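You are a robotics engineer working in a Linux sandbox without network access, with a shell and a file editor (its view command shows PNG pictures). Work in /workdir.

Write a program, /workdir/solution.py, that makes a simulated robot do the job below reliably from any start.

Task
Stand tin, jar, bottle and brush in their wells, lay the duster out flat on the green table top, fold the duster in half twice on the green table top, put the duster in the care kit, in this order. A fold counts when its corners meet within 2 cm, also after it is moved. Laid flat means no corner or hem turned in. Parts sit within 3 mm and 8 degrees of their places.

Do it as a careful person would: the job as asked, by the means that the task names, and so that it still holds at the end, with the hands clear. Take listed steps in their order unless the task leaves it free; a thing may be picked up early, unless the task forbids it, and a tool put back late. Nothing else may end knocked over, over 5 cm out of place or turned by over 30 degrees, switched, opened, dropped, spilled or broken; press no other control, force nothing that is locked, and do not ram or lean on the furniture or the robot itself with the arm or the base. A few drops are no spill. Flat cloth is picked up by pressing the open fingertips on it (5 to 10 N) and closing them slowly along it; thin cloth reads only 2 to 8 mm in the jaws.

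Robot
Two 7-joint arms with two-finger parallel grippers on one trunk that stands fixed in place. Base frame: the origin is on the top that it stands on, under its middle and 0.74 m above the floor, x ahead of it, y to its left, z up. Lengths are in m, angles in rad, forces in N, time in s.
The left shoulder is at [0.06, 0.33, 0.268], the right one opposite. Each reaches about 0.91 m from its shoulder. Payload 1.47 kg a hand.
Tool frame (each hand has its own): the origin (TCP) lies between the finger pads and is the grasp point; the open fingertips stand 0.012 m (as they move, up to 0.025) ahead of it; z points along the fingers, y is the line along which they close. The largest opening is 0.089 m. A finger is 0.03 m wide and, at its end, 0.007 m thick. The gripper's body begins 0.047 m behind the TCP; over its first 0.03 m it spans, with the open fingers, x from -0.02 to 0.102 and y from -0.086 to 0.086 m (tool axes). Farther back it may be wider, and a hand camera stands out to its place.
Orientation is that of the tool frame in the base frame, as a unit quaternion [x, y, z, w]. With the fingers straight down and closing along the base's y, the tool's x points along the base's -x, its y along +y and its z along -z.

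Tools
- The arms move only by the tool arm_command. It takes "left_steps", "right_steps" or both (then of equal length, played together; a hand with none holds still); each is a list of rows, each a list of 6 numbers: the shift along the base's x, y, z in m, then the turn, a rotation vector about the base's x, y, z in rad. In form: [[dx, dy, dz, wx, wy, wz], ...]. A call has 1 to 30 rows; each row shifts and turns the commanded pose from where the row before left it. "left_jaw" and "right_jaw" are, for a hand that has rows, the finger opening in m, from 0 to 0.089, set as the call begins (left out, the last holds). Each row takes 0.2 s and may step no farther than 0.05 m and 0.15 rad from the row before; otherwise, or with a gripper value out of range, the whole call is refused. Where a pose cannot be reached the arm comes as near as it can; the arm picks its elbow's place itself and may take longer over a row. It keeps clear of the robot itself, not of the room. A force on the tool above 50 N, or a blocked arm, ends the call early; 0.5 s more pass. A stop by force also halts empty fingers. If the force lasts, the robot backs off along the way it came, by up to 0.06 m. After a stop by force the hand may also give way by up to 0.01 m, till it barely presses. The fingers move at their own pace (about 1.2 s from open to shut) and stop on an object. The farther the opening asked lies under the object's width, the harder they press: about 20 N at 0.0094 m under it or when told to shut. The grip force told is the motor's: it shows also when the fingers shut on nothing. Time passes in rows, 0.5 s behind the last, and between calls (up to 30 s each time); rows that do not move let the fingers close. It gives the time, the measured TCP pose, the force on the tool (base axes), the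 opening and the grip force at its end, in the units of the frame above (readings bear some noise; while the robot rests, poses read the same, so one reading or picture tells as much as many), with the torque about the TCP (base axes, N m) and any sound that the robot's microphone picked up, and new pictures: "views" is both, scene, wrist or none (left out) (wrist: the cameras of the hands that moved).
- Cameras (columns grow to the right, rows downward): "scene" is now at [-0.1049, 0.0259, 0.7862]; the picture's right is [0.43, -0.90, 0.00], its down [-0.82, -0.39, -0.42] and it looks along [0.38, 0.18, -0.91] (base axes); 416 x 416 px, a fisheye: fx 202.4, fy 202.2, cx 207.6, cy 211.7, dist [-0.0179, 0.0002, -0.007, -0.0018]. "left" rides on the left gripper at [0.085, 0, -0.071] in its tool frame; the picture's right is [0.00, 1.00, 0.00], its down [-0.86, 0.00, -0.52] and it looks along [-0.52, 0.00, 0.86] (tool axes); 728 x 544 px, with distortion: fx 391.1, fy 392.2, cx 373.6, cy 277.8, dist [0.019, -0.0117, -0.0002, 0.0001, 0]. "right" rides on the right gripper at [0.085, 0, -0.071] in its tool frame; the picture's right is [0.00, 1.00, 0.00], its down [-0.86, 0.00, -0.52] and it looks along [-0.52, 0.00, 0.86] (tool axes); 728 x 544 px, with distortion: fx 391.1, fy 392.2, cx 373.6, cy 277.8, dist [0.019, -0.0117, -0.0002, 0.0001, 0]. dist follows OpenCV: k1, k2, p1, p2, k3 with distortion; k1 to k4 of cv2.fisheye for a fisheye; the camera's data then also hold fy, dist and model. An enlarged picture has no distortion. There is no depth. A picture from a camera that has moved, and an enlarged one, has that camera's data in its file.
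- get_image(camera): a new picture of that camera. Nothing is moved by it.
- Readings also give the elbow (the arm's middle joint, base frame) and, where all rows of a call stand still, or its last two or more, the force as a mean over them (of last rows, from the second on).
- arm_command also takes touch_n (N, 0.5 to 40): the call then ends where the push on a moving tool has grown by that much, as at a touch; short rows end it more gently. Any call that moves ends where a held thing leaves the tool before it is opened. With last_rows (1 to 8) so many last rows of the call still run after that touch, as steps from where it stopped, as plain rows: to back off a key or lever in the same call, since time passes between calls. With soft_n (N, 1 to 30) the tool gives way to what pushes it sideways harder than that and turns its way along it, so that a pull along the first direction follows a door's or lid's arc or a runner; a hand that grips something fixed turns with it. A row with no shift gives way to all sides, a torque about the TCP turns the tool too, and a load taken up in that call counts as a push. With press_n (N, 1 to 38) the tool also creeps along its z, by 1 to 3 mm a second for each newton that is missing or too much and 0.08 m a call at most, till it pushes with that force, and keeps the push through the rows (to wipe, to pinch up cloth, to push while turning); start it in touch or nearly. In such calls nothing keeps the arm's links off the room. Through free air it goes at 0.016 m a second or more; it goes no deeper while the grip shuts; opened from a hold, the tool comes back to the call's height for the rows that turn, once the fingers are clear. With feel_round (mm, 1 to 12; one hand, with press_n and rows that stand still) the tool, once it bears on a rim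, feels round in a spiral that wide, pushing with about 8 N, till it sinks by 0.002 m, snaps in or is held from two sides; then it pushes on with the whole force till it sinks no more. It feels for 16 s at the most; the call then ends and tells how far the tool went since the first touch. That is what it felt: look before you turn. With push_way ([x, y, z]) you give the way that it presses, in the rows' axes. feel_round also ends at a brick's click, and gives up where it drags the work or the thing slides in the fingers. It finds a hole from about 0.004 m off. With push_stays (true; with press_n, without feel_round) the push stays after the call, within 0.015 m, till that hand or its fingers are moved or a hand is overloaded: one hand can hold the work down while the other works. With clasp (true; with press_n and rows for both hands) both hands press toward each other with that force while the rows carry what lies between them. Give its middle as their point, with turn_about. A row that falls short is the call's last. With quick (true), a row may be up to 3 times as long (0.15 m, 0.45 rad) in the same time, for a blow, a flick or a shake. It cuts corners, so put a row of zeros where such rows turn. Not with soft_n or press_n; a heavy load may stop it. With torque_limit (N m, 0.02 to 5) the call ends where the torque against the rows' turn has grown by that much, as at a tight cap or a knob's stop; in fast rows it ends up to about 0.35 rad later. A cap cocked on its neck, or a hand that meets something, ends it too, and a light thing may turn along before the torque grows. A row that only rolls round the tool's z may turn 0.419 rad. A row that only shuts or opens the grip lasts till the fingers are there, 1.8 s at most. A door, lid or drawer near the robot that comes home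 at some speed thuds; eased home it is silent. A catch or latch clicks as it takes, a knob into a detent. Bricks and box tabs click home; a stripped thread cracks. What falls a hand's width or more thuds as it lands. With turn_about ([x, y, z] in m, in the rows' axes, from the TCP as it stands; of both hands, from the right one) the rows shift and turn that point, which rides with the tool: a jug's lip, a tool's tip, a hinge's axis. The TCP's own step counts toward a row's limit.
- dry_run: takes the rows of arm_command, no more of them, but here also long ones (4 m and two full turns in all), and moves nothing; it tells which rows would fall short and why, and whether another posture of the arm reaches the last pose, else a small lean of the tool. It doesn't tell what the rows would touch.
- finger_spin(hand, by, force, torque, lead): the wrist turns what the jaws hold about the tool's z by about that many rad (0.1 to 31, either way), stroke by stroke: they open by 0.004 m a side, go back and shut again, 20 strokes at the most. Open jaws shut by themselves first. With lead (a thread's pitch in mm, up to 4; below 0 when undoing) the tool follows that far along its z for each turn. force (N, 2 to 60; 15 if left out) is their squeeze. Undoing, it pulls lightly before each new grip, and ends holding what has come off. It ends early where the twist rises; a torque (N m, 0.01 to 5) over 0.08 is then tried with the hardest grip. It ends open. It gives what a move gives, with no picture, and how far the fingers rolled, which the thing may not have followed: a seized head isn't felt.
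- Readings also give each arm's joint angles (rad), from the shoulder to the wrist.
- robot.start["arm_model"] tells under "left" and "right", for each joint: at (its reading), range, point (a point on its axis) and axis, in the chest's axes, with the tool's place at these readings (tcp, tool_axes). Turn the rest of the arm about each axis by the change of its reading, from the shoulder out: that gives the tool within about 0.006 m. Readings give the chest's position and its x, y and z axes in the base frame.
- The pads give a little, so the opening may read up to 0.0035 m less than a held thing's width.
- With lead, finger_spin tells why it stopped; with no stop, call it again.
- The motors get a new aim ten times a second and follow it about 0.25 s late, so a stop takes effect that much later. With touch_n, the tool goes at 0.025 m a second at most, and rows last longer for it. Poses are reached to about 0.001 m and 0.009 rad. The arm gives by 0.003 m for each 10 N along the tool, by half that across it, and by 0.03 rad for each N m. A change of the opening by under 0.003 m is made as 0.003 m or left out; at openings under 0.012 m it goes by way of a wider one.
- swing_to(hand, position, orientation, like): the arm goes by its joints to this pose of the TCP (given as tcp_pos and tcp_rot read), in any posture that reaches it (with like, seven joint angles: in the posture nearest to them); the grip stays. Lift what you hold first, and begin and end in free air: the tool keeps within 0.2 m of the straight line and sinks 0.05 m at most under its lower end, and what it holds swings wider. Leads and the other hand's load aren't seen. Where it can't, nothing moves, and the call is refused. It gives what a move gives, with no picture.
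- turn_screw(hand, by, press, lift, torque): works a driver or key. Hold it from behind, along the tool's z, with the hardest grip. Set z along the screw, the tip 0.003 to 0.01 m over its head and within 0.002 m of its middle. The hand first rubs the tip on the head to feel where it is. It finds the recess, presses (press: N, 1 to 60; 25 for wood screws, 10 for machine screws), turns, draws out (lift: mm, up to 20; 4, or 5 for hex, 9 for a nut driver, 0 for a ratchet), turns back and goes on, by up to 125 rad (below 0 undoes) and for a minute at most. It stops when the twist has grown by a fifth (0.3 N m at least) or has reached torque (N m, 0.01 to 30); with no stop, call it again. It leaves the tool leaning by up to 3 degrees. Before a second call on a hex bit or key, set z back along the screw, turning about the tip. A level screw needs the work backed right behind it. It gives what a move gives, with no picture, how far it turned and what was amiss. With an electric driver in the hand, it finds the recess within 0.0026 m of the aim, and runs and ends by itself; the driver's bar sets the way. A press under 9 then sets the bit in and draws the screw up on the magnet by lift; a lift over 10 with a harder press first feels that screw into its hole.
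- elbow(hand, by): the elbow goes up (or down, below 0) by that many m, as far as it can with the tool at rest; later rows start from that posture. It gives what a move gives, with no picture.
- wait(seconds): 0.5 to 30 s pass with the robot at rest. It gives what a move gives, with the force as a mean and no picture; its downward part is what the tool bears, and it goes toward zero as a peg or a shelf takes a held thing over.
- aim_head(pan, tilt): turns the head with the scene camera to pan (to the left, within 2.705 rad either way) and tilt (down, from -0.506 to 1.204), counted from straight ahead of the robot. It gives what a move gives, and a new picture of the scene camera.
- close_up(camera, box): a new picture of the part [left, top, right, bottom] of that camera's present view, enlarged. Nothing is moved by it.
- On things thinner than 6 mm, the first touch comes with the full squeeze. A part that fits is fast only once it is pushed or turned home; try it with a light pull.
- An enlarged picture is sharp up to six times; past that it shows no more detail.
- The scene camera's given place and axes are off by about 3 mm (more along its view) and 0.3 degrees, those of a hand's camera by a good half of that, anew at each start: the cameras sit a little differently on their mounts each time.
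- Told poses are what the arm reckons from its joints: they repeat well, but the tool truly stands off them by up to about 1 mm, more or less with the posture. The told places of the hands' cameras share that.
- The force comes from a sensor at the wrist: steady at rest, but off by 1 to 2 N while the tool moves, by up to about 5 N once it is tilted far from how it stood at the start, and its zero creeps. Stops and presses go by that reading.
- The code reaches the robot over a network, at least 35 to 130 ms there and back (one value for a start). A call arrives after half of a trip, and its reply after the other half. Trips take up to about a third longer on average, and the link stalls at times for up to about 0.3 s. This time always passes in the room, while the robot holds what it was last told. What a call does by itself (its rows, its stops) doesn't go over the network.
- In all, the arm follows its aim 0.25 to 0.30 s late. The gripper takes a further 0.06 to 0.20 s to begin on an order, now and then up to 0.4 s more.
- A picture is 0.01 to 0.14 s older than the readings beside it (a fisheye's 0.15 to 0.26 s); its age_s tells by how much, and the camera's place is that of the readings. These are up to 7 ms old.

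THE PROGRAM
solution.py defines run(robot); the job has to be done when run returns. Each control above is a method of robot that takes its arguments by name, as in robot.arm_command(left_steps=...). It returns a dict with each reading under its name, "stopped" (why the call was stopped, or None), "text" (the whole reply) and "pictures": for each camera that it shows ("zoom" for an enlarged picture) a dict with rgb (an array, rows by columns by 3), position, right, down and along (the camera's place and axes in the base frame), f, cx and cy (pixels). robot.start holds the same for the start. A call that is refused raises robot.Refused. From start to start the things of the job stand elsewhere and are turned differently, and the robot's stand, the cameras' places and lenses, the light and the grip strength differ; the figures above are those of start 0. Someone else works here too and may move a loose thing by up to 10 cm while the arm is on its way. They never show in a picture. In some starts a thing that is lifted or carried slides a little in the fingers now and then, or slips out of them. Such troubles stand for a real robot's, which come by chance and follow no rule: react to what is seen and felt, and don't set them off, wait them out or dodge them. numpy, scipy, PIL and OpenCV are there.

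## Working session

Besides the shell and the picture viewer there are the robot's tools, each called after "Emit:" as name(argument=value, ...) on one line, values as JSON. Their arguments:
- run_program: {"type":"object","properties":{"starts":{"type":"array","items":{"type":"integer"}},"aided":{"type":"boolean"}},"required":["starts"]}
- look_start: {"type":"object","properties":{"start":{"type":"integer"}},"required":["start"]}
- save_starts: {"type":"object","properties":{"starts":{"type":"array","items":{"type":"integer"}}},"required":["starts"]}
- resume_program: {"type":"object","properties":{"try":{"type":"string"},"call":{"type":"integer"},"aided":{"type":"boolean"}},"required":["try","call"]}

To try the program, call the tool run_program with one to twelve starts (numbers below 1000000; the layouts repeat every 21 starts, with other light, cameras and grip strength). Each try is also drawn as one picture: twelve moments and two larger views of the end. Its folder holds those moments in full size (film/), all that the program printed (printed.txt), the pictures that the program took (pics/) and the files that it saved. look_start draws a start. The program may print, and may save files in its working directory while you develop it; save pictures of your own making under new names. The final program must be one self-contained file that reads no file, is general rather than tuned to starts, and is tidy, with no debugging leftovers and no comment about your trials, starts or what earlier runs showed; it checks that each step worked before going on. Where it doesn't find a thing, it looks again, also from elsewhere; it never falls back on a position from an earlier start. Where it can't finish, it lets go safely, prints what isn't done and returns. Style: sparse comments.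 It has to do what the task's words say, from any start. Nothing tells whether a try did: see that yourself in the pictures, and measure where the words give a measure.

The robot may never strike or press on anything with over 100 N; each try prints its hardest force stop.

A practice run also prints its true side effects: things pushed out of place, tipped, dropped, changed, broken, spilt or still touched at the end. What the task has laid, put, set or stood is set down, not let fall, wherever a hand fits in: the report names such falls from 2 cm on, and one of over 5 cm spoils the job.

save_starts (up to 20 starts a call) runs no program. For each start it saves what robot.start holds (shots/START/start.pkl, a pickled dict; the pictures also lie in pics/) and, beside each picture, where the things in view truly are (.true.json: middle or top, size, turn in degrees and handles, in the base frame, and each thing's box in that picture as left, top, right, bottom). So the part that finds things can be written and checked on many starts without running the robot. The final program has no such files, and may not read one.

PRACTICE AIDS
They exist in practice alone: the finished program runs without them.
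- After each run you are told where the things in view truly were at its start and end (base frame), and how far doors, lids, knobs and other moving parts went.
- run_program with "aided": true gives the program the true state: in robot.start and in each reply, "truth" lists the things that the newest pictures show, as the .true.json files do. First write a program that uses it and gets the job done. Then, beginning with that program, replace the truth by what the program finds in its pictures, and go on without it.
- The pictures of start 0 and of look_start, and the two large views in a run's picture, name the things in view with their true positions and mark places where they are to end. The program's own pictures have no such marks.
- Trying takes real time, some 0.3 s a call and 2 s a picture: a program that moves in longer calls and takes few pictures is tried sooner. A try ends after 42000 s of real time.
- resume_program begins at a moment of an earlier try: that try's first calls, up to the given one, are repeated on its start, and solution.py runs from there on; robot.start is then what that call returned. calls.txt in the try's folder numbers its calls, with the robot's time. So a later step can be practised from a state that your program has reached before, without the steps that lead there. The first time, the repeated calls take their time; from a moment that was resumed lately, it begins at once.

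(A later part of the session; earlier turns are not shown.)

```bash
cd /workdir && cat src/60_items.py src/65_outline.py
```

```text
# ---------------------------------------------------------------- standing the items in their wells

def grasp_pose(item, pose, yaw, pitch):
    R = down(yaw, pitch)
    tip = pose[0] + max(item.tip - 0.004 * abs(pitch), 0.016) * UP
    return tip - tip_length(item.width) * R[:, 2], R


def hover_over(item, grasp):
    return grasp[0] + max(0.075, item.height + 0.005) * UP, grasp[1]


def hidden(rig, item, grasp):
    """Whether another thing stands between the hand's camera and the item."""
    sight_line = beads((grasp[0] + grasp[1] @ LENS, rig.poses[item.name][0] + item.height * UP, 0.012, 8))
    return any(gap(sight_line, spheres) < 0 for name, spheres in rig.things.items() if name != item.name)


def grasps(rig, item, hand, pitch):
    """Ways (yaw, opening) to take the item at this pitch, the roomiest first."""
    pose, found = rig.poses[item.name], []
    bearing = rig.arms[hand].bearing(pose[0])
    yaws = bearing + np.arange(-7, 8) * 0.3 if item.round else angle_of(pose[1][:, 0]) + np.array([0, np.pi])
    for yaw, spare in itertools.product(yaws, (0.022, 0.012)):
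        grasp = grasp_pose(item, pose, yaw, pitch)
        for q in rig.postures(hand, *grasp, item.width + spare, ignore=item.name):
            if rig.trace(hand, q, line(grasp, hover_over(item, grasp)), item.width + spare, ignore=item.name):
                room = min(rig.room(hand, q, item.width + spare + 0.01, ignore=item.name), 0.004)
                cost = 0.001 * abs(wrap(yaw - bearing)) + 0.008 * hidden(rig, item, grasp) + rig.chance.uniform(0, 0.001)
                found.append((room + 0.5 * spare - cost, yaw, item.width + spare))
                break
    return [way[1:] for way in sorted(found, reverse=True)]


def follow_item(rig, item, hand, pose):
    p, R, share, _ = fit_edges(rig.look(hand), item.edges, *pose, [0.004, 0.004, 0.004, 0.005, 0.005, 0.05])
    return (p, R) if share > 0.45 else None


def take(rig, item, hand, yaw, pitch, jaw):
    """Close the fingers on the item; gives its pose in the tool's frame."""
    def reachable(q):
        return rig.trace(hand, q, line(hover, grasp), jaw, ignore=item.name) is not None

    grasp = grasp_pose(item, rig.poses[item.name], yaw, pitch)
    hover = hover_over(item, grasp)
    if not rig.travel(hand, *hover, jaw, reachable):
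        return None
    before, view = rig.poses[item.name], rig.look(hand)
    pose = rig.find(view, item, plan_grid(before[0][:2], 0.15, 0.002))
    if pose is None:
        raise Retry(f"the {item.name} is not where it was")
    turn = 0.0 if item.round else wrap(2 * (angle_of(pose[1][:, 0]) - yaw)) / 2
    if norm(pose[0] - before[0]) > 0.015 or abs(turn) > 0.2:
        raise Retry(f"the {item.name} has moved")
    rig.note(item, pose)
    grasp = grasp_pose(item, pose, yaw + turn, pitch)
    over = grasp[0] + (item.height - item.tip + 0.02) * UP
    rig.move(hand, over, grasp[1])
    stopped = rig.move(hand, *grasp, step=0.005, touch_n=5)["stopped"]
    if not stopped and not rig.arrived(hand, *grasp, 0.003):
        rig.move(hand, *hover, step=0.02)
        return None
    seen = follow_item(rig, item, hand, pose) or hidden(rig, item, grasp) and pose
    if stopped or not seen or abs((seen[0] - rig.pose(hand)[0]) @ grasp[1][:, 1]) > 0.007:
        rig.move(hand, *hover, step=0.02)
        raise Retry(f"the {item.name} is not between the fingers")
    rig.set_jaws({hand: item.width - 0.01})
    if not holds(rig, item, hand):
        let_go(rig, item, hand, 0.02)
        raise Retry(f"the {item.name} is not gripped squarely")
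    seen = follow_item(rig, item, hand, seen) or seen
    rig.forget(item)
    return compose(inverse(rig.pose(hand)), seen)


def holds(rig, item, hand):
    return -0.004 < rig.opening(hand) - item.width < 0.002 and rig.state[hand + "_finger_force"] > 5


def let_go(rig, item, hand, spare):
    rig.set_jaws({hand: min(0.089, max(item.width, rig.opening(hand)) + spare)})
    rig.shift(hand, (item.height - item.tip + 0.004) * UP, step=0.008)
    rig.shift(hand, max(0.135 - rig.pose(hand)[0][2], 0.03) * UP)


def carry_path(rig, item, hand, grip, goal, q=None, start=None):
    """A low way for the held item to a tool pose where it stands; the way ends above that pose."""
    start, q = (rig.pose(hand), rig.joints(hand)) if start is None else (start, q)
    foot, goal_foot = compose(start, grip)[0], compose(goal, grip)[0]
    others = np.vstack([s for name, s in rig.things.items() if name != item.name] + [TRUNK])
    others = np.vstack([others, np.c_[at(rig.cloth, 0.03), np.full(len(rig.cloth), 0.02)]])
    ahead = at(goal[0] - start[0], 0.0)
    aside, opening = np.cross(UP, unit(ahead)), item.width + 0.004
    bends = [(0.5, 0.0)] + [(t, s * d) for d in (0.05, 0.1, 0.15) for t in (0.5, 0.85, 0.15, 1.15) for s in (-1, 1)]
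    for height, long_way, (t, shift) in itertools.product((0.006, 0.038, 0.048, 0.064, 0.108), (False, True), bends):
        rise, end = start[0] + max(height - foot[2], 0) * UP, goal[0] + (height - goal_foot[2]) * UP
        level = line((rise, start[1]), (end, goal[1]), step=0.02, turn=0.1, long_way=long_way)
        level = line((rise, start[1]), (end, goal[1]), step=(norm(ahead) + 1e-3) / (len(level) + 14 * abs(shift) / 0.15),
                     turn=0.1, long_way=long_way)
        s = np.arange(1, len(level) + 1) / len(level)
        bend = (shift * aside + (t - 0.5) * ahead * (shift != 0)) * (4 * s * (1 - s))[:, None]
        level = [(p + b, R) for (p, R), b in zip(level, bend)]
        loads = [item.spheres(*compose(pose, grip)) for pose in level]
        if all(gap(load, others) > 0.005 and rig.ground(load + [0, 0, 0, 0.01]).max() < height - 0.003 for load in loads):
            path = line(start, (rise, start[1]), step=0.012) + level
            postures = rig.trace(hand, q, path, opening, ignore=item.name)
            if postures and rig.trace(hand, postures[-1], line(level[-1], goal, step=0.02), opening, ignore=item.name):
                return path
    return None


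def well_poses(rig, item, grip, hand):
    """Tool poses that stand the held item in its well, the roomiest first."""
    found, well = [], placed(item.well, rig.kit)
    tool = inverse(grip)
    for quarter in range(0, 4, 1 if item.round else 2):
        yaw = rig.kit[2] + quarter * np.pi / 2
        if item.round:
            yaw -= angle_of(perp(tool[1][:2, 1]))
        goal = compose(upright(well, yaw, WELL_FLOOR), tool)
        for q in rig.postures(hand, *goal, item.width + 0.004, ignore=item.name):
            fingers = hand_spheres(*goal, item.width + 0.004)
            room = min([gap(fingers, s) for name, s in rig.things.items() if name != item.name] + [0.012])
            across = abs(goal[1][:2, 1] @ heading(rig.kit[2]))
            turn = abs(wrap(angle_of(goal[1][:, 0]) - rig.arms[hand].bearing(well)))
            found.append((room + 0.01 * across * (item.name == "tin") - 0.001 * turn, goal))
            break
    return [goal for _, goal in sorted(found, key=lambda entry: -entry[0])]


def free_poses(rig, item, grip, hand):
    """Tool poses that stand the held item on a free spot where the right hand can take it from above."""
    spots, here = rig.table_grid(0.02).reshape(-1, 2), compose(rig.pose(hand), grip)
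    x0, x1, y0, y1 = rig.table
    taken = np.vstack([s[:, :2] for s in rig.things.values()] + [rig.cloth, TRUNK[:4, :2]])
    room = np.minimum(cdist(spots, taken).min(1), (np.abs(local(spots, rig.kit)) - KIT_HALF).max(1) + 0.01)
    reach = np.linalg.norm(spots - rig.arms["right"].shoulder[:2], axis=1)
    usable = (room > 0.045) & (reach > 0.25) & (reach < 0.5) & (spots[:, 0] > 0.13) & (spots[:, 0] < x1 - 0.05) \
        & (spots[:, 1] > y0 + 0.05)
    cost = np.linalg.norm(spots - here[0][:2], axis=1) - 6 * np.minimum(room, 0.08)
    arm, tool = rig.arms[hand], inverse(grip)
    for spot in spots[usable][np.argsort(cost[usable])][:12]:
        for offset in (0.0, 0.6, -0.6, 1.2, -1.2, 1.8, -1.8):
            goal = compose(upright(spot, arm.bearing(spot) + offset - angle_of(-perp(-tool[1][:2, 1]))), tool)
            if next(rig.postures(hand, *goal, item.width + 0.016), None) is not None:
                yield goal


def carry(rig, item, hand, grip, goals):
    for goal in goals:
        path = carry_path(rig, item, hand, grip, goal)
        if path:
            rig.glide({hand: path})
            if not holds(rig, item, hand):
                rig.move(hand, at(rig.pose(hand)[0], 0.15), step=0.02)
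                raise Retry(f"the {item.name} slipped from the fingers")
            return rig.arrived(hand, *path[-1])
    return False


def set_down(rig, item, hand):
    p = rig.pose(hand)[0]
    rig.move(hand, at(p, tip_length(item.width) + 0.004), step=0.003, touch_n=3)
    let_go(rig, item, hand, 0.014)


def sight(rig, item, hand, grip):
    """From one picture, the kit's pose and the held item's pose in the tool's frame, where it may have slid."""
    view, tool = rig.look(hand), rig.pose(hand)
    fit = fit_edges(view, item.edges, *compose(tool, grip), [0.001, 0.0004, 0.001, 0.004, 0.02, 0.002], (5, 3, 2), tool[1])
    if fit[2] < 0.8:
        for tilt, drop, aside in itertools.product((0.0, 0.15, -0.15), (0.0, 0.007), (0.0, 0.007, -0.007)):
            guess = compose(tool, compose((np.array([aside, 0, drop]), turned([0, tilt, 0])), grip))
            wide = fit_edges(view, item.edges, *guess, [0.005, 0.0005, 0.005, 0.004, 0.1, 0.002], (16, 8, 4, 2), tool[1])
            if wide[2] > fit[2] + 0.1 and wide[3] > fit[3]:
                fit = wide
    if fit[2] > 0.5:
        grip = compose(inverse(tool), fit[:2])
    print('   share', round(fit[2], 2), fit[3], (grip[0] * 1000).round(1), 'err ')
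    rig.things[item.name] = item.spheres(*compose(tool, grip))
    kit = rig.fit_kit(view)
    rig.forget(item)
    return kit, grip


def insert(rig, item, hand, grip):
    """Line the held item up with its well by sight and lower it in. False if the kit is not under the hand."""
    for nudge in [np.zeros(2)] * 2 + [0.0008 * heading(a) for a in (1.6, 4.7, 0, 3.1)]:
        for height in (0.033, 0.029, 0.027, 0.027, 0.027):
            kit, grip = sight(rig, item, hand, grip)
            if not holds(rig, item, hand):
                raise Retry(f"the {item.name} slipped from the fingers")
            if kit is None:
                return False
            foot, R = compose(inverse(kit), compose(rig.pose(hand), grip))
            print(item.name, 'err', ((foot - at(item.well, 0)) * 1000).round(2), 'lean', round(lean(R), 4), round(angle_of(R[:, 0]), 3))
            if norm(foot[:2] - item.well) > 0.012:
                return False
            yaw = angle_of(R[:, 0]) if item.round else np.pi * round(angle_of(R[:, 0]) / np.pi)
            aim = compose(compose(kit, upright(item.well + nudge, yaw, height)), inverse(grip))
            if height < 0.028 and foot[2] < 0.03 and norm(foot[:2] - item.well - nudge) < 0.0005 and lean(R) < 0.015:
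                break
            rig.move(hand, *aim, step=0.004)
        top = rig.pose(hand)[0][2]
        rig.move(hand, aim[0] - (height - WELL_FLOOR + 0.004) * UP, aim[1], step=0.002, touch_n=4)
        depth = compose(inverse(kit), compose(rig.pose(hand), grip))[0][2]
        print('depth', round(depth, 4), rig.force(hand))
        if depth < WELL_FLOOR + 0.0025:
            return True
        rig.move(hand, at(rig.pose(hand)[0], top + 0.007), step=0.004)
    return False


def seated(rig, item, view):
    """Whether this view shows the item down in its well, rather than on top of the insert."""
    def edges(eye):
        return [edge for edge in item.edges(eye) if (edge.points[:, 2] > INSERT_TOP - WELL_FLOOR).all()]

    rig.filled.add(item.name)
    rig.note(item, upright(placed(item.well, rig.kit), rig.kit[2], WELL_FLOOR))
    kit = rig.fit_kit(view)
    play = 0.0007 if kit else 0.002
    low, high = (fit_edges(view, edges, *compose(kit or upright(rig.kit, rig.kit[2]), upright(item.well, 0.0, z)),
                           [play, play, play, 0.01, 0.01, 0.02], (6, 4, 3)) for z in (WELL_FLOOR, INSERT_TOP))
    if low[2] > max(0.5, high[2]) and lean(low[1]) < 0.08:
        return True
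    rig.filled.remove(item.name)
    return False


def pick(rig, item):
    for hand, pitches in (("right", (0.0, -0.15, -0.3, -0.45, -0.6, 0.2)), ("left", (0.0, 0.25, -0.25, 0.5))):
        if hand == "left":
            rig.park("right")
        for pitch in pitches:
            for yaw, jaw in grasps(rig, item, hand, pitch)[:3]:
                taken = take(rig, item, hand, yaw, pitch, jaw)
                if taken:
                    print('took', item.name, hand, round(yaw, 2), pitch, round(jaw, 3))
                    return hand, pitch, taken
    raise Retry(f"no way to take the {item.name}")


def stand_once(rig, item):
    if rig.survey([item]):
        raise Retry(f"the {item.name} or the kit is not in sight")
    if norm(local(rig.poses[item.name][0], rig.kit) - item.well) < 0.006:
        over = placed(item.well + [0.03, 0], rig.kit)
        if seated(rig, item, rig.outlook("right", at(over, 0.17), down(rig.arms["right"].bearing(over)))):
            return True
    if "right" not in rig.mounts:
        rig.calibrate("right", placed(INSERT / 2, rig.kit))
    hand, pitch, grip = pick(rig, item)
    try:
        for _ in range(3 if hand == "right" and abs(pitch) < 0.25 else 0):
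            if not carry(rig, item, hand, grip, well_poses(rig, item, grip, hand)):
                break
            if insert(rig, item, hand, grip):
                let_go(rig, item, hand, 0.004)
                return seated(rig, item, rig.look(hand))
    finally:
        if holds(rig, item, hand):
            carry(rig, item, hand, grip, free_poses(rig, item, grip, hand))
            set_down(rig, item, hand)
    return False


def stand(rig, item):
    for _ in range(8):
        try:
            if stand_once(rig, item):
                return
        except Retry as trouble:
            print(trouble)
    raise GiveUp(f"the {item.name} is not in its well")


# ---------------------------------------------------------------- the duster's outline

SIDE, CELL = 0.289, 0.0015


class Corner:
    """A convex bend of the outline. Its quality tells how much it looks like one of the cloth's own corners."""

    def __init__(self, rim, index):
        def legs(near, far):
            steps = np.arange(int(near / CELL), int(far / CELL))
            return [rim[(index + sign * steps) % len(rim)] for sign in (1, -1)]

        self.index, self.point = index, rim[index]
        near, far = ([unit(leg.mean(0) - self.point) for leg in legs(*span)] for span in ((0.008, 0.02), (0.03, 0.055)))
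        self.angle, tip = (np.arccos(np.clip(a @ b, -1, 1)) for a, b in (far, near))
        self.inward = unit(perp(far[0] - far[1]))
        bent = max(abs(cross2(a, b)) for a, b in zip(near, far))
        square = np.interp(np.degrees(self.angle), [25, 60, 80, 98, 125, 160], [0.55, 0.6, 1.0, 1.0, 0.35, 0.1])
        self.quality = square * np.interp(tip - self.angle, [0.15, 0.7], [1.0, 0.7]) * np.interp(bent, [0.15, 0.5], [1.0, 0.8])


class Outline:
    def __init__(self, grid, mask):
        self.grid, self.mask, self.points = grid, mask, grid[mask]
        self.area, self.centre = mask.sum() * CELL ** 2, grid[mask].mean(0)
        self.depth = ndimage.distance_transform_edt(mask) * CELL
        rim = max(cv2.findContours(mask.astype(np.uint8), cv2.RETR_EXTERNAL, cv2.CHAIN_APPROX_NONE)[0], key=len)[:, 0]
        rim = ndimage.gaussian_filter1d(grid[rim[:, 1], rim[:, 0]], 0.8, axis=0, mode="wrap")
        rim = rim if cross2(rim, np.roll(rim, -1, 0)).sum() > 0 else rim[::-1]
        run = np.r_[0, np.linalg.norm(np.diff(rim, axis=0), axis=1).cumsum()]
        self.rim = rim = np.stack([np.interp(np.arange(0, run[-1], CELL), run, v) for v in rim.T], -1)
        bend = sum(np.arctan2(cross2(a, b), (a * b).sum(1))
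                   for a, b in ((rim - np.roll(rim, k, 0), np.roll(rim, -k, 0) - rim) for k in (6, 20))) / 2
        peaks = np.flatnonzero((bend == ndimage.maximum_filter1d(bend, 41, mode="wrap")) & (bend > 0.4))
        self.corners = [Corner(rim, index) for index in peaks]

    def inside(self, points):
        """How deep in the outline the points lie."""
        where = (np.asarray(points) - self.grid[0, 0]) / CELL
        return ndimage.map_coordinates(self.depth, np.moveaxis(np.atleast_2d(where), -1, 0), order=1)

    def waviness(self, a, b):
        """How far the rim between two corners strays from a straight line."""
        rim, count = np.roll(self.rim, -a.index, 0), (b.index - a.index) % len(self.rim)
        return min(np.abs(cross2(part - a.point, unit(b.point - a.point))).max() for part in (rim[:count + 1], rim[count:]))

    def chord(self, a, b):
        """The ends of the outline's chord on the line through two points."""
        points = a + np.arange(-0.2, 0.5, 0.001)[:, None] * unit(b - a)
        inside = self.inside(points) > CELL / 2
        return points[inside][[0, -1]] if inside.any() else np.array([a, a])

    def quad(self):
        """The four points of the rim that reach farthest toward the corners of its box, counterclockwise."""
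        yaw = np.radians(cv2.minAreaRect(self.rim.astype(np.float32))[2])
        return np.array([self.rim[(self.rim @ heading(yaw + (k + 0.5) * np.pi / 2)).argmax()] for k in range(4)])

    def size(self):
        """The sides of its box, the shorter first."""
        return np.sort(cv2.minAreaRect(self.rim.astype(np.float32))[1])

    def frame(self):
        """The points where the hems, drawn on straight, would meet."""
        quad, found = self.quad(), []
        for k, point in enumerate(quad):
            normals, offsets = [], []
            for step in (1, -1):
                along, way = unit(quad[(k + step) % 4] - point), self.rim - point
                hem = self.rim[(np.abs(way @ along - 0.075) < 0.045) & (np.abs(way @ perp(along)) < 0.03)]
                normals.append(np.linalg.svd(hem - hem.mean(0), full_matrices=False)[2][1] if len(hem) > 20 else perp(along))
                offsets.append(normals[-1] @ (hem.mean(0) if len(hem) > 20 else point))
            found.append(np.linalg.lstsq(normals, offsets, rcond=None)[0])
        return np.array(found)

    def shortfalls(self):
        """How far the rim stays behind each of those points."""
        frame = self.frame()
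        outs = unit(frame - self.centre)
        return (frame * outs).sum(1) - (self.rim @ outs.T).max(0)

    def widths(self):
        """From hem to hem, at several places along each pair of hems."""
        a, b, c, d = self.frame()
        return np.array([[norm(np.diff(self.chord(p + t * (q - p), s + t * (r - s)), axis=0)) for t in np.linspace(0.1, 0.9, 8)]
                         for p, q, r, s in ((a, b, c, d), (b, c, d, a))])


def sides_of(quad):
    return np.linalg.norm(np.roll(quad, -1, 0) - quad, axis=1)


def cloth_in(view, points, kit):
    """How far the points show cloth, with the pale sheen on its folds, and how far they are in sight."""
    (orange, seen), warm = view.sample("orange", points), view.sample("warm", points)[0]
    sheen = ndimage.binary_dilation(orange > 0.5, iterations=3) & ~box(KIT_HALF)(local(points, kit))
    return np.where(sheen, warm, orange), seen


def outline_in(views, grid, kit):
    """The cloth's outline from these views, or None, and the points of it that border on what is not in sight."""
    hits, seen = np.zeros((2,) + grid.shape[:2], np.float32)
    for view in views:
        more, shown = cloth_in(view, at(grid, 0.003 + TRAY_FLOOR * box(KIT_HALF)(local(grid, kit))), kit)
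        hits, seen = np.where((shown > 0.99) & (seen <= 0.99), more, hits), np.maximum(seen, shown)
    labels, count = ndimage.label(ndimage.binary_opening(hits > 0.5, iterations=1))
    if not count:
        return None, []
    mask = ndimage.binary_fill_holes(labels == 1 + np.bincount(labels.ravel())[1:].argmax())
    if mask.sum() * CELL ** 2 < 0.002:
        return None, []
    return Outline(grid, mask), grid[ndimage.binary_dilation(mask, iterations=3) & ~mask & (seen < 0.99)]


def view_from_above(rig, spot, height):
    """A picture with the spot in the gap between the fingers."""
    for hand, yaw in itertools.product(HANDS, (0.0, -0.4, 0.4, -0.8)):
        R = down(yaw, 0.42)
        p = at(spot, height) - R @ LENS
        if rig.park(other(hand)) and rig.travel(hand, p, R, 0.089):
            return rig.look(hand)
    return rig.outlook("left", *PARKED["left"])


def overlook(rig, height=0.46):
    """The duster's whole outline as it lies now."""
    x0, x1, y0, y1 = rig.table + [0, 0.08, 0, 0]
    y0 = min(y0, rig.kit[1] - 0.2)
    grid = plan_grid([(x0 + x1) / 2, (y0 + y1) / 2], [(x1 - x0) / 2, (y1 - y0) / 2], CELL)
    spot = rig.cloth.mean(0) if len(rig.cloth) else np.array([0.35, 0.15])
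    views, outline = [], None
    for elsewhere in ([0.35, 0.15], [0.35, -0.15], [0.25, 0.25], [0.45, 0.0]):
        views.append(view_from_above(rig, np.clip(spot, [0.3, -0.32], [0.5, 0.25]), height))
        rig.extend_table(views[-1])
        rig.find_edge(views[-1])
        rig.fit_kit(views[-1])
        outline, cut = outline_in(views, grid, rig.kit)
        if outline and len(cut) < 20:
            break
        spot, height = (np.array(elsewhere), 0.46) if outline is None else ((cut.mean(0) + outline.centre) / 2, height)
    if outline is None or len(cut) > 150:
        raise Retry("the duster is not in sight")
    rig.cloth = outline.points[::40]
    return outline


def measure(rig, height):
    """The outline as seen from straight above its middle."""
    before, outline = rig.cloth.mean(0) if len(rig.cloth) else np.zeros(2), overlook(rig, height)
    return outline if norm(outline.centre - before) < 0.025 else overlook(rig, height)


def check_unmoved(rig, hands, outline):
    """From the waiting hands' cameras, see that the cloth under them still has this outline."""
    for hand in hands:
        grid = plan_grid(tips(rig, hand)[:2], 0.08, CELL)
        hits, seen = cloth_in(rig.look(hand), at(grid, 0.004), rig.kit)
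        known, shown = outline.inside(grid) > 0, seen > 0.99
        if (known & (hits > 0.5) & shown).sum() < 0.7 * ((known | (hits > 0.5)) & shown).sum():
            raise Retry("the duster has moved")
```

```bash
cd /workdir && cat src/70_hands.py src/80_flatten.py
```

```text
# ---------------------------------------------------------------- handling cloth

NOBODY = np.zeros((0, 4))


def tip_pose(point, R, opening=0.0):
    """The tool pose with the fingertips over a point and their lowest corner at its height."""
    return point + 0.015 * abs(R[2, 0]) * UP - tip_length(opening) * R[:, 2], R


def follows(rig, hand, q, poses, jaw):
    """Whether one arm can go down with open fingers to the third of these poses, and on with shut ones."""
    postures = rig.trace(hand, q, line(*poses[:3]), jaw, NOBODY) and rig.trace(hand, q, line(*poses), 0.01, NOBODY)
    return bool(postures) and (hand == "right" or all(abs(q[1]) > 0.25 and q[3] < 2.84 + 0.4 * np.clip(abs(q[1]) - 0.3, 0, 0.3) for q in postures))


class Errand:
    """One hand's poses for a move on the cloth: over it, just above it, and on with shut fingers."""

    def __init__(self, rig, hand, poses, jaw, paired=False):
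        aside = [0, -0.12 * (paired and hand == "right"), 0]
        self.rig, self.hand, self.jaw = rig, hand, jaw
        self.poses = [(at(poses[0][0] + aside, 0.17), poses[0][1])] + poses

    def suits(self, q):
        return follows(self.rig, self.hand, q, self.poses, self.jaw)

    def postures(self):
        found = self.rig.postures(self.hand, *self.poses[0], self.jaw, NOBODY)
        return list(itertools.islice(filter(self.suits, found), 3))


def stops_of(errands):
    return [dict(zip((errand.hand for errand in errands), poses)) for poses in zip(*(errand.poses for errand in errands))]


def agree(rig, errands, postures):
    stops, jaw = stops_of(errands), max(errand.jaw for errand in errands)
    return all(rig.trace_both(together(*part), postures, opening, strict=True)
               for part, opening in ((stops[:3], jaw), (stops, 0.01)))


def rehearse(rig, errands):
    """Postures from which the hands can play their errands together, or None."""
    if not all(errand.postures for errand in errands):
        return None
    if len(errands) == 1:
        rig.park(other(errands[0].hand))
    choices = itertools.product(*([(errand.hand, q) for q in errand.postures] for errand in errands))
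    return next((choice for choice in map(dict, choices) if agree(rig, errands, choice)), None)


def get_ready(rig, errands):
    """Bring the empty hands over the cloth, in postures that suit their errands."""
    postures = rehearse(rig, errands)
    if postures is None:
        return False
    if len(errands) == 2:
        rig.park("right")
    for errand in errands:
        def suits(q):
            return errand.suits(q) and agree(rig, errands, postures | {errand.hand: q})

        if not rig.travel(errand.hand, *errand.poses[0], errand.jaw, suits):
            return False
        postures[errand.hand] = rig.joints(errand.hand)
    play(rig, stops_of(errands)[1], jaws={errand.hand: errand.jaw for errand in errands})
    return True


def can_play(rig, *stops):
    return rig.trace_both(together({hand: rig.aims[hand] for hand in stops[0]}, *stops), give=0.01) is not None


def play(rig, *stops, step=0.04, jaws=None, **options):
    if not can_play(rig, *stops):
        raise Retry("the arms cannot make that move")
    paths = together({hand: rig.aims[hand] for hand in stops[0]}, *stops, step=step)
    reply = rig.glide(paths, jaws, **options)
    if not reply["stopped"] and any(norm(rig.pose(hand)[0] - path[-1][0]) > 0.02 for hand, path in paths.items()):
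        raise Retry("an arm fell short")
    return reply


def convey(rig, *stops, step=0.03):
    """Play these stops; where one hand loses the cloth, the other takes it on."""
    for _ in range(3):
        if not play(rig, *stops, step=step)["stopped"]:
            return
        if not any(holding(rig, hand) for hand in stops[0]):
            break
        nearest = np.argmin([sum(norm(p - rig.aims[hand][0]) for hand, (p, _) in stop.items()) for stop in stops])
        stops = stops[min(nearest + 1, len(stops) - 1):]
    raise Retry("the duster slipped from the fingers")


def press(rig, hands, force, **options):
    """Lower the fingers from just above the cloth till they press on it."""
    for _ in range(8):
        before = [rig.pose(hand)[0][2] for hand in hands]
        rig.call("arm_command", **{hand + "_steps": [STILL] * 5 for hand in hands}, press_n=force, push_way=[0, 0, -1], **options)
        if all(z - rig.pose(hand)[0][2] < 0.001 for hand, z in zip(hands, before)):
            return


def descend(rig, stop):
    paths = together({hand: rig.aims[hand] for hand in stop}, stop, step=0.01)
    if rig.glide(paths, touch_n=6)["stopped"] and max(tips(rig, hand)[2] for hand in stop) > 0.024:
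        raise Retry("something is under the fingers")


def pinch(rig, hands, force):
    """Gather cloth between the pressing fingers. Only a last close from a narrow gap brings the full squeeze."""
    press(rig, hands, force)
    gaps = {hand: 0.005 for hand in hands}
    for _ in range(3):
        rig.set_jaws(gaps, 5, press_n=force, push_way=[0, 0, -1])
        rig.set_jaws({hand: 0.0 for hand in gaps}, 4, press_n=force, push_way=[0, 0, -1])
        gaps = {hand: max(0.005, rig.opening(hand) + 0.0035) for hand in gaps if rig.state[hand + "_finger_force"] < 12}
        if not gaps:
            return


def take_up(rig, errands, force, tries=3):
    """Go down and pinch; fingers that come up empty try again from a wider gap."""
    for attempt in range(tries):
        stop, jaws = stops_of(errands)[2], {errand.hand: min(errand.jaw + 0.012 * attempt, 0.089) for errand in errands}
        if attempt:
            rig.glide({hand: [(p + 0.008 * UP, R)] for hand, (p, R) in stop.items()})
            rig.set_jaws(jaws)
        descend(rig, stop)
        pinch(rig, list(stop), force + 1.5 * attempt)
        jammed = [hand for hand in stop if rig.opening(hand) > 0.006]
        if jammed:
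            rig.glide({hand: [(rig.aims[hand][0] + z * UP, rig.aims[hand][1]) for z in (0.006, 0.012, 0.012, 0.004)] for hand in jammed})
            weak = [hand for hand in jammed if holding(rig, hand) and rig.state[hand + "_finger_force"] < 12]
            if weak:
                pinch(rig, weak, 3)
        errands = [errand for errand in errands if not holding(rig, errand.hand)]
        if not errands:
            return
    raise Retry("the duster is not between the fingers")


def unpinch(rig, ways, width, force, pull=None):
    """Undo a pinch: press, and part the fingers while each hand follows its way by half of that. A pull takes up slack."""
    press(rig, list(ways), force)
    for jaw in np.linspace(0, width, 1 + round(width / 0.012))[1:]:
        rows = {hand + "_steps": [STILL, [*(jaw - rig.opening(hand)) / 2 * way, 0, 0, 0, 0], STILL] for hand, way in ways.items()}
        rig.call("arm_command", **rows, **{hand + "_jaw": float(jaw) for hand in ways}, press_n=force, push_way=[0, 0, -1])
    if pull is not None:
        rows = {hand + "_steps": [[*(pull + 0.008 * way) / 5, 0, 0, 0, 0]] * 5 for hand, way in ways.items()}
        rig.call("arm_command", **rows, press_n=4, push_way=[0, 0, -1])
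    rig.glide({hand: line(rig.aims[hand], (rig.aims[hand][0] + 0.085 * UP, rig.aims[hand][1]), least=6) for hand in ways})


def slide(rig, start, yaw, end, new_yaw, force=5):
    """Press open fingers on the cloth and push it over the table, turning it. False if no hand can."""
    for hand, quarter in itertools.product(HANDS, (0, 2, 1, 3)):
        ends = [(start, yaw + quarter * np.pi / 2), (end, new_yaw + quarter * np.pi / 2)]
        pitch = np.mean([pitch_for(rig, hand, at(point, 0.0), angle) for point, angle in ends])
        poses = [tip_pose(at(ends[k][0], z), down(ends[k][1], pitch), 0.08) for k, z in ((0, 0.06), (0, 0.016), (1, 0.016), (1, 0.07))]
        if get_ready(rig, [Errand(rig, hand, poses, 0.08)]):
            descend(rig, {hand: poses[1]})
            press(rig, [hand], force)
            path = line(rig.aims[hand], (at(poses[2][0], rig.aims[hand][0][2]), poses[2][1]), step=0.012, turn=0.07, least=3)
            rig.glide({hand: path}, press_n=force, push_way=[0, 0, -1])
            rig.shift(hand, 0.06 * UP, step=0.015)
            return True
    return False


def tilt_for(rig, hand, point):
    """How far the fingers should lean away from the shoulder, for the arm to reach this point and leave the other room."""
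    tilt = np.interp(rig.arms[hand].reach(point) + 0.3 * max(point[2] - 0.12, 0), [0.17, 0.36, 0.58, 0.85], [-0.65, 0, 0, 0.6])
    return max(tilt, np.interp(point[1] - point[0], [-0.26, -0.19], [0, 0.24])) if hand == "right" and point[1] > 0 else tilt


def pitch_for(rig, hand, point, yaw):
    """As much of that lean as keeps both fingertips at one height."""
    along = np.cos(yaw - rig.arms[hand].bearing(point))
    return np.clip(tilt_for(rig, hand, point) * along / (0.85 * along ** 2 + 0.15), -0.55, 0.55)


def level(rig, hand, point, yaw, opening=0.0):
    return tip_pose(point, down(yaw, pitch_for(rig, hand, point, yaw)), opening)


def leaning(rig, hand, point, yaw):
    axis = -perp(heading(rig.arms[hand].bearing(point)))
    return tip_pose(point, turned(at(tilt_for(rig, hand, point) * axis, 0.0)) @ down(yaw))


def tips(rig, hand):
    p, R = rig.aims[hand]
    return p + tip_length(0.0) * R[:, 2]


def tighten(rig, safe, most):
    """Draw the hands apart to a span that the cloth surely has, then on till it pulls; gives the span."""
    way = unit(at(tips(rig, "left") - tips(rig, "right"), 0.0))

    def span():
        return norm(tips(rig, "left") - tips(rig, "right"))

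    def pull_at(goal):
        stop = {hand: (rig.aims[hand][0] + sign * (goal - span()) / 2 * way, rig.aims[hand][1]) for hand, sign in zip(HANDS, (1, -1))}
        play(rig, stop)
        return (rig.force("right") - rig.force("left")) @ way / 2

    if safe < most - 0.01:
        slack = pull_at(safe - 0.01)
        for goal in np.arange(safe, most, 0.007):
            if pull_at(goal) > slack + 0.9:
                return goal - 0.008
    return most


def holding(rig, hand):
    return 0.0004 < rig.opening(hand) < 0.02


def firm(rig, hand):
    """Whether the fingers squeeze a whole ridge."""
    return 0.0012 < rig.opening(hand) < 0.006 and rig.state[hand + "_finger_force"] > 12


def release(rig):
    """Lower what the fingers may hold, open them and lift them clear."""
    def go(hand, by):
        path = line(rig.aims[hand], (rig.aims[hand][0] + by, rig.aims[hand][1]), step=0.02)
        while path and not rig.trace(hand, rig.joints(hand), path, 0.01):
            path.pop()
        with contextlib.suppress(Retry):
            if path:
                rig.glide({hand: path})

    shut = [hand for hand in HANDS if rig.opening(hand) < 0.025]
    for hand in (hand for hand in shut if holding(rig, hand)):
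        go(hand, np.minimum([rig.table[1] - 0.1, 1, 1] - tips(rig, hand), 0) * (tips(rig, hand)[2] > 0.06))
    for hand in (hand for hand in shut if holding(rig, hand) and tips(rig, hand)[2] > 0.06):
        go(hand, (0.045 - tips(rig, hand)[2]) * UP)
    if shut:
        rig.set_jaws({hand: 0.04 for hand in shut})
    for hand in HANDS:
        if tips(rig, hand)[2] < 0.09:
            go(hand, (0.1 - tips(rig, hand)[2]) * UP)
        with contextlib.suppress(Retry):
            rig.get_clear(hand)


# ---------------------------------------------------------------- laying the duster flat

SIGN = {"left": 1, "right": -1}
SPAN, HANG = 0.214, 0.25


def lane(rig):
    """The middle of the free strip of table beside the kit."""
    edge = placed(KIT_HALF * np.array([[1, 1], [1, -1], [-1, 1], [-1, -1]]), rig.kit)[:, 1].max()
    return max(edge + SIDE / 2 + 0.025, 0.12)


class Grip:
    """A pinch in the midst of the cloth; the ridge that it raises runs along out."""

    force, low, clear, jaw = 9, 0.016, 0.36, 0.06

    def __init__(self, point, yaw):
        self.point, self.yaw, self.out = point, yaw, heading(yaw)

    def approach(self, rig, hand):
        return [level(rig, hand, at(self.point, z), self.yaw, opening)
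                for z, opening in ((0.06, self.jaw), (self.low, self.jaw), (0.035, 0.0))]


class Hold(Grip):
    """A pinch across a corner. Its ridge keeps the tip from drooping, so that it does not land tucked under."""

    force, low, clear, jaw = 8, 0.008, 0.2, 0.046

    def __init__(self, corner, flip):
        depth = np.interp(np.degrees(corner.angle), [50, 90, 140], [0.048, 0.041, 0.03])
        super().__init__(corner.point + depth * corner.inward, angle_of(-corner.inward) + flip * np.pi)
        self.out = -corner.inward


def holds_at(corner):
    return [Hold(corner, flip) for flip in (0, 1)]


class Lay:
    """The way of two hands that hang the cloth from a corner each and draw it onto the table, the same face up.
    Toward the robot it is drawn in over the table's far edge, which turns out what is tucked under."""

    def __init__(self, rig, corners):
        across = corners["left"].point - corners["right"].point
        self.rig, self.width = rig, norm(across)
        self.centre, self.turn = corners["right"].point + across / 2, wrap(np.pi / 2 - angle_of(across))
        self.way = np.sign(sum(corner.inward for corner in corners.values()) @ perp(across))
        self.hang, self.end = (HANG, rig.table[1] - 0.07) if self.way > 0 else (rig.table[1] - 0.06, rig.table[1] - 0.265)

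    def out(self, hand):
        return unit([self.way, SIGN[hand]])

    def pose(self, hand, hold, share, centre, z, span):
        change = self.turn + wrap(angle_of(self.out(hand)) - angle_of(hold.out) - self.turn)
        point = centre + SIGN[hand] * span / 2 * heading(np.pi / 2 - (1 - share) * self.turn)
        return (leaning if z > 0.05 else level)(self.rig, hand, at(point, z), hold.yaw + share * change)

    def lift(self, hand, hold):
        hang, span = np.array([self.hang, lane(self.rig)]), np.clip(self.width - 0.095, 0.1, 0.2)
        return [self.pose(hand, hold, share, self.centre + (hang - self.centre) * share ** 2, z, span)
                for share, z in ((0.1, 0.17), (0.55, 0.27), (1, 0.3))]

    def draw(self, hand, hold, span, wipe):
        edge = self.rig.table[1]
        path = ((edge + 0.015, 0.29), (edge + 0.015, 0.14), (edge - 0.1, 0.045)) if wipe else ((self.hang, 0.26),)
        return [self.pose(hand, hold, 1, np.array([x, lane(self.rig)]), z, span)
                for x, z in path + ((self.end + 0.012 * self.way, 0.03), (self.end, 0.008))]

    def errand(self, hand, hold):
        poses = hold.approach(self.rig, hand) + self.lift(hand, hold) + self.draw(hand, hold, SPAN, self.way < 0)
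        aside = at(0.024 * self.out(hand) + [0.02 * self.way, 0], 0.0)
        poses += [(poses[-1][0] + aside + z * UP, poses[-1][1]) for z in (0.0, 0.08)]
        return Errand(self.rig, hand, poses, hold.jaw, True)


def lays(rig, pair):
    """The ways to lay the cloth from this pair of corners, the best first."""
    choices = [dict(zip(HANDS, pair[::order])) for order in (1, -1)]
    for lay, corners in sorted(((Lay(rig, corners), corners) for corners in choices), key=lambda c: abs(c[0].turn) + 0.6 * c[0].way):
        if abs(lay.turn) < 2.3:
            options = [[(hold, lay.errand(hand, hold)) for hold in holds_at(corners[hand])] for hand in HANDS]
            for (left, first), (right, second) in itertools.product(*options):
                yield lay, dict(zip(HANDS, (left, right))), [first, second]


def spread(rig, pair):
    """Hang the cloth from two corners and draw it onto the table. False if the hands cannot get at them."""
    for lay, holds, errands in lays(rig, pair):
        if get_ready(rig, errands):
            break
    else:
        return False
    print('lay', lay.way, lay.way, round(lay.turn, 2), f'{np.degrees(lay.turn):.0f}')
    take_up(rig, errands, Hold.force)
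    convey(rig, *stops_of(errands)[3:7])
    span = tighten(rig, norm(holds["left"].point - holds["right"].point) - 0.025, SPAN)
    wipe = lay.way < 0 and all(holding(rig, hand) for hand in HANDS) and any(firm(rig, hand) for hand in HANDS)
    print('span', round(span, 3), wipe, [(rig.opening(h), rig.state[h + '_finger_force']) for h in HANDS])
    convey(rig, *(dict(zip(HANDS, poses)) for poses in zip(*(lay.draw(hand, holds[hand], span, wipe) for hand in HANDS))))
    unpinch(rig, {hand: lay.out(hand) for hand in HANDS}, Hold.jaw + 0.002, 6, np.array([0.02 * lay.way, 0.0]))
    return True


def draw_out(rig, holds, ways):
    """Hang the cloth from one of these holds and draw it onto the table. False if no hand can get at any."""
    far, near = rig.table[1] - 0.07, rig.table[1] - 0.33
    for way, hand, hold in itertools.product(ways, HANDS[::-1], holds):
        start, end = (near - 0.03, far) if way > 0 else (far, near)
        yaw = hold.yaw + wrap(angle_of([way, 0]) - angle_of(hold.out))
        poses = hold.approach(rig, hand) + [leaning(rig, hand, at(hold.point, hold.clear), hold.yaw)]
        poses += [leaning(rig, hand, np.array([start, lane(rig), z]), yaw) for z in (0.42, 0.35)]
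        poses += [level(rig, hand, np.array([end + t * way, lane(rig), z]), yaw)
                  for t, z in ((0.012, 0.03), (0, 0.008), (0.03, 0.008), (0.03, 0.09))]
        errands = [Errand(rig, hand, poses, hold.jaw)]
        if get_ready(rig, errands):
            take_up(rig, errands, hold.force)
            convey(rig, *stops_of(errands)[3:-2])
            unpinch(rig, {hand: np.array([way, 0.0])}, hold.jaw, 6)
            rig.cloth = np.array([[(far + near) / 2, lane(rig)]])
            return True
    return False


def fetch(rig, outline):
    """Take the cloth wherever the fingers fit, and draw it onto the free part of the table."""
    points = outline.points[outline.depth[outline.mask] > 0.015]
    points = points[points[:, 0] < rig.table[1] - 0.05]
    picks = points[rig.chance.permutation(len(points))[:24]]
    return any(draw_out(rig, [Grip(point, rig.kit[2] + k * np.pi / 2) for k in range(4)], (1, -1)) for point in picks)


def promise(outline, a, b, held):
    """How likely two corners of the outline are neighbouring corners of the cloth, or lead to them."""
    distance, middle = norm(a.point - b.point), (a.point + b.point) / 2
    fit = np.interp(distance, [0.13, 0.22, SIDE - 0.02, SIDE + 0.012, SIDE + 0.04], [0.0, 0.5, 1.0, 1.0, 0.0])
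    again = sum(any(norm(corner.point - point) < 0.07 for point in held) for corner in (a, b))
    if outline.area > 0.9 * SIDE ** 2:
        worth = (1.0, 0.95, 0.85)[again] * np.interp(unit(middle - outline.centre) @ heading(0.8), [0.0, 0.5], [1.0, 0.4])
    else:
        worth = (1.0, 0.9, 0.2)[again]
    return a.quality * b.quality * worth * fit * np.interp(outline.waviness(a, b), [0.008, 0.03], [1.0, 0.7])


def lies_flat(outline, patience):
    if outline.area < 0.98 * SIDE ** 2:
        return False
    widths, play = outline.widths(), 0.0007 * patience
    return widths.min() > max(np.percentile(widths, 80) - 0.007, SIDE - 0.002) - play and outline.shortfalls().max() < 0.005 + play


def lay_anew(rig, outline, held, one_handed):
    """Hang the cloth from its best corners and lay it down; gives the points where it was let go."""
    if box(KIT_HALF)(local(outline.points, rig.kit)).mean() > 0.3 and fetch(rig, outline):
        return []
    share = outline.area / SIDE ** 2
    pairs = [(promise(outline, *pair, held) * rig.chance.uniform(0.85, 1.0), pair)
             for pair in itertools.combinations(outline.corners, 2)]
    pairs = [pair for score, pair in sorted(pairs, key=lambda entry: -entry[0]) if score > 0]
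    if not one_handed and any(spread(rig, pair) for pair in pairs[:5]):
        return [tips(rig, hand)[:2] for hand in HANDS]
    corners = sorted(outline.corners, key=lambda corner: -corner.quality ** 2 * norm(corner.point - outline.centre)
                     * rig.chance.uniform(0.8, 1.0))
    if not any(draw_out(rig, holds_at(corner), (1, -1) if corner.inward[0] < 0 else (-1, 1)) for corner in corners):
        fetch(rig, outline)
    return []


def flatten(rig, anew=False):
    """Gives the outline of the duster, laid flat; with anew it is laid afresh, however it lies."""
    best, stalls, held, near_misses = 0.0, 0, [], 0
    for _ in range(30):
        try:
            outline = overlook(rig)
            share = outline.area / SIDE ** 2
            if not anew and lies_flat(outline, min(near_misses, 4)):
                return outline
            anew, near_misses = False, near_misses + (share > 0.97)
            best, stalls = (share, 0) if share > best + 0.05 else (best, stalls + 1)
            held = lay_anew(rig, outline, held, share < 0.28 or stalls > 3 and share < 0.6)
            best *= bool(held)
        except Retry as trouble:
            print(trouble)
            release(rig)
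    raise GiveUp("the duster is not laid flat")
```

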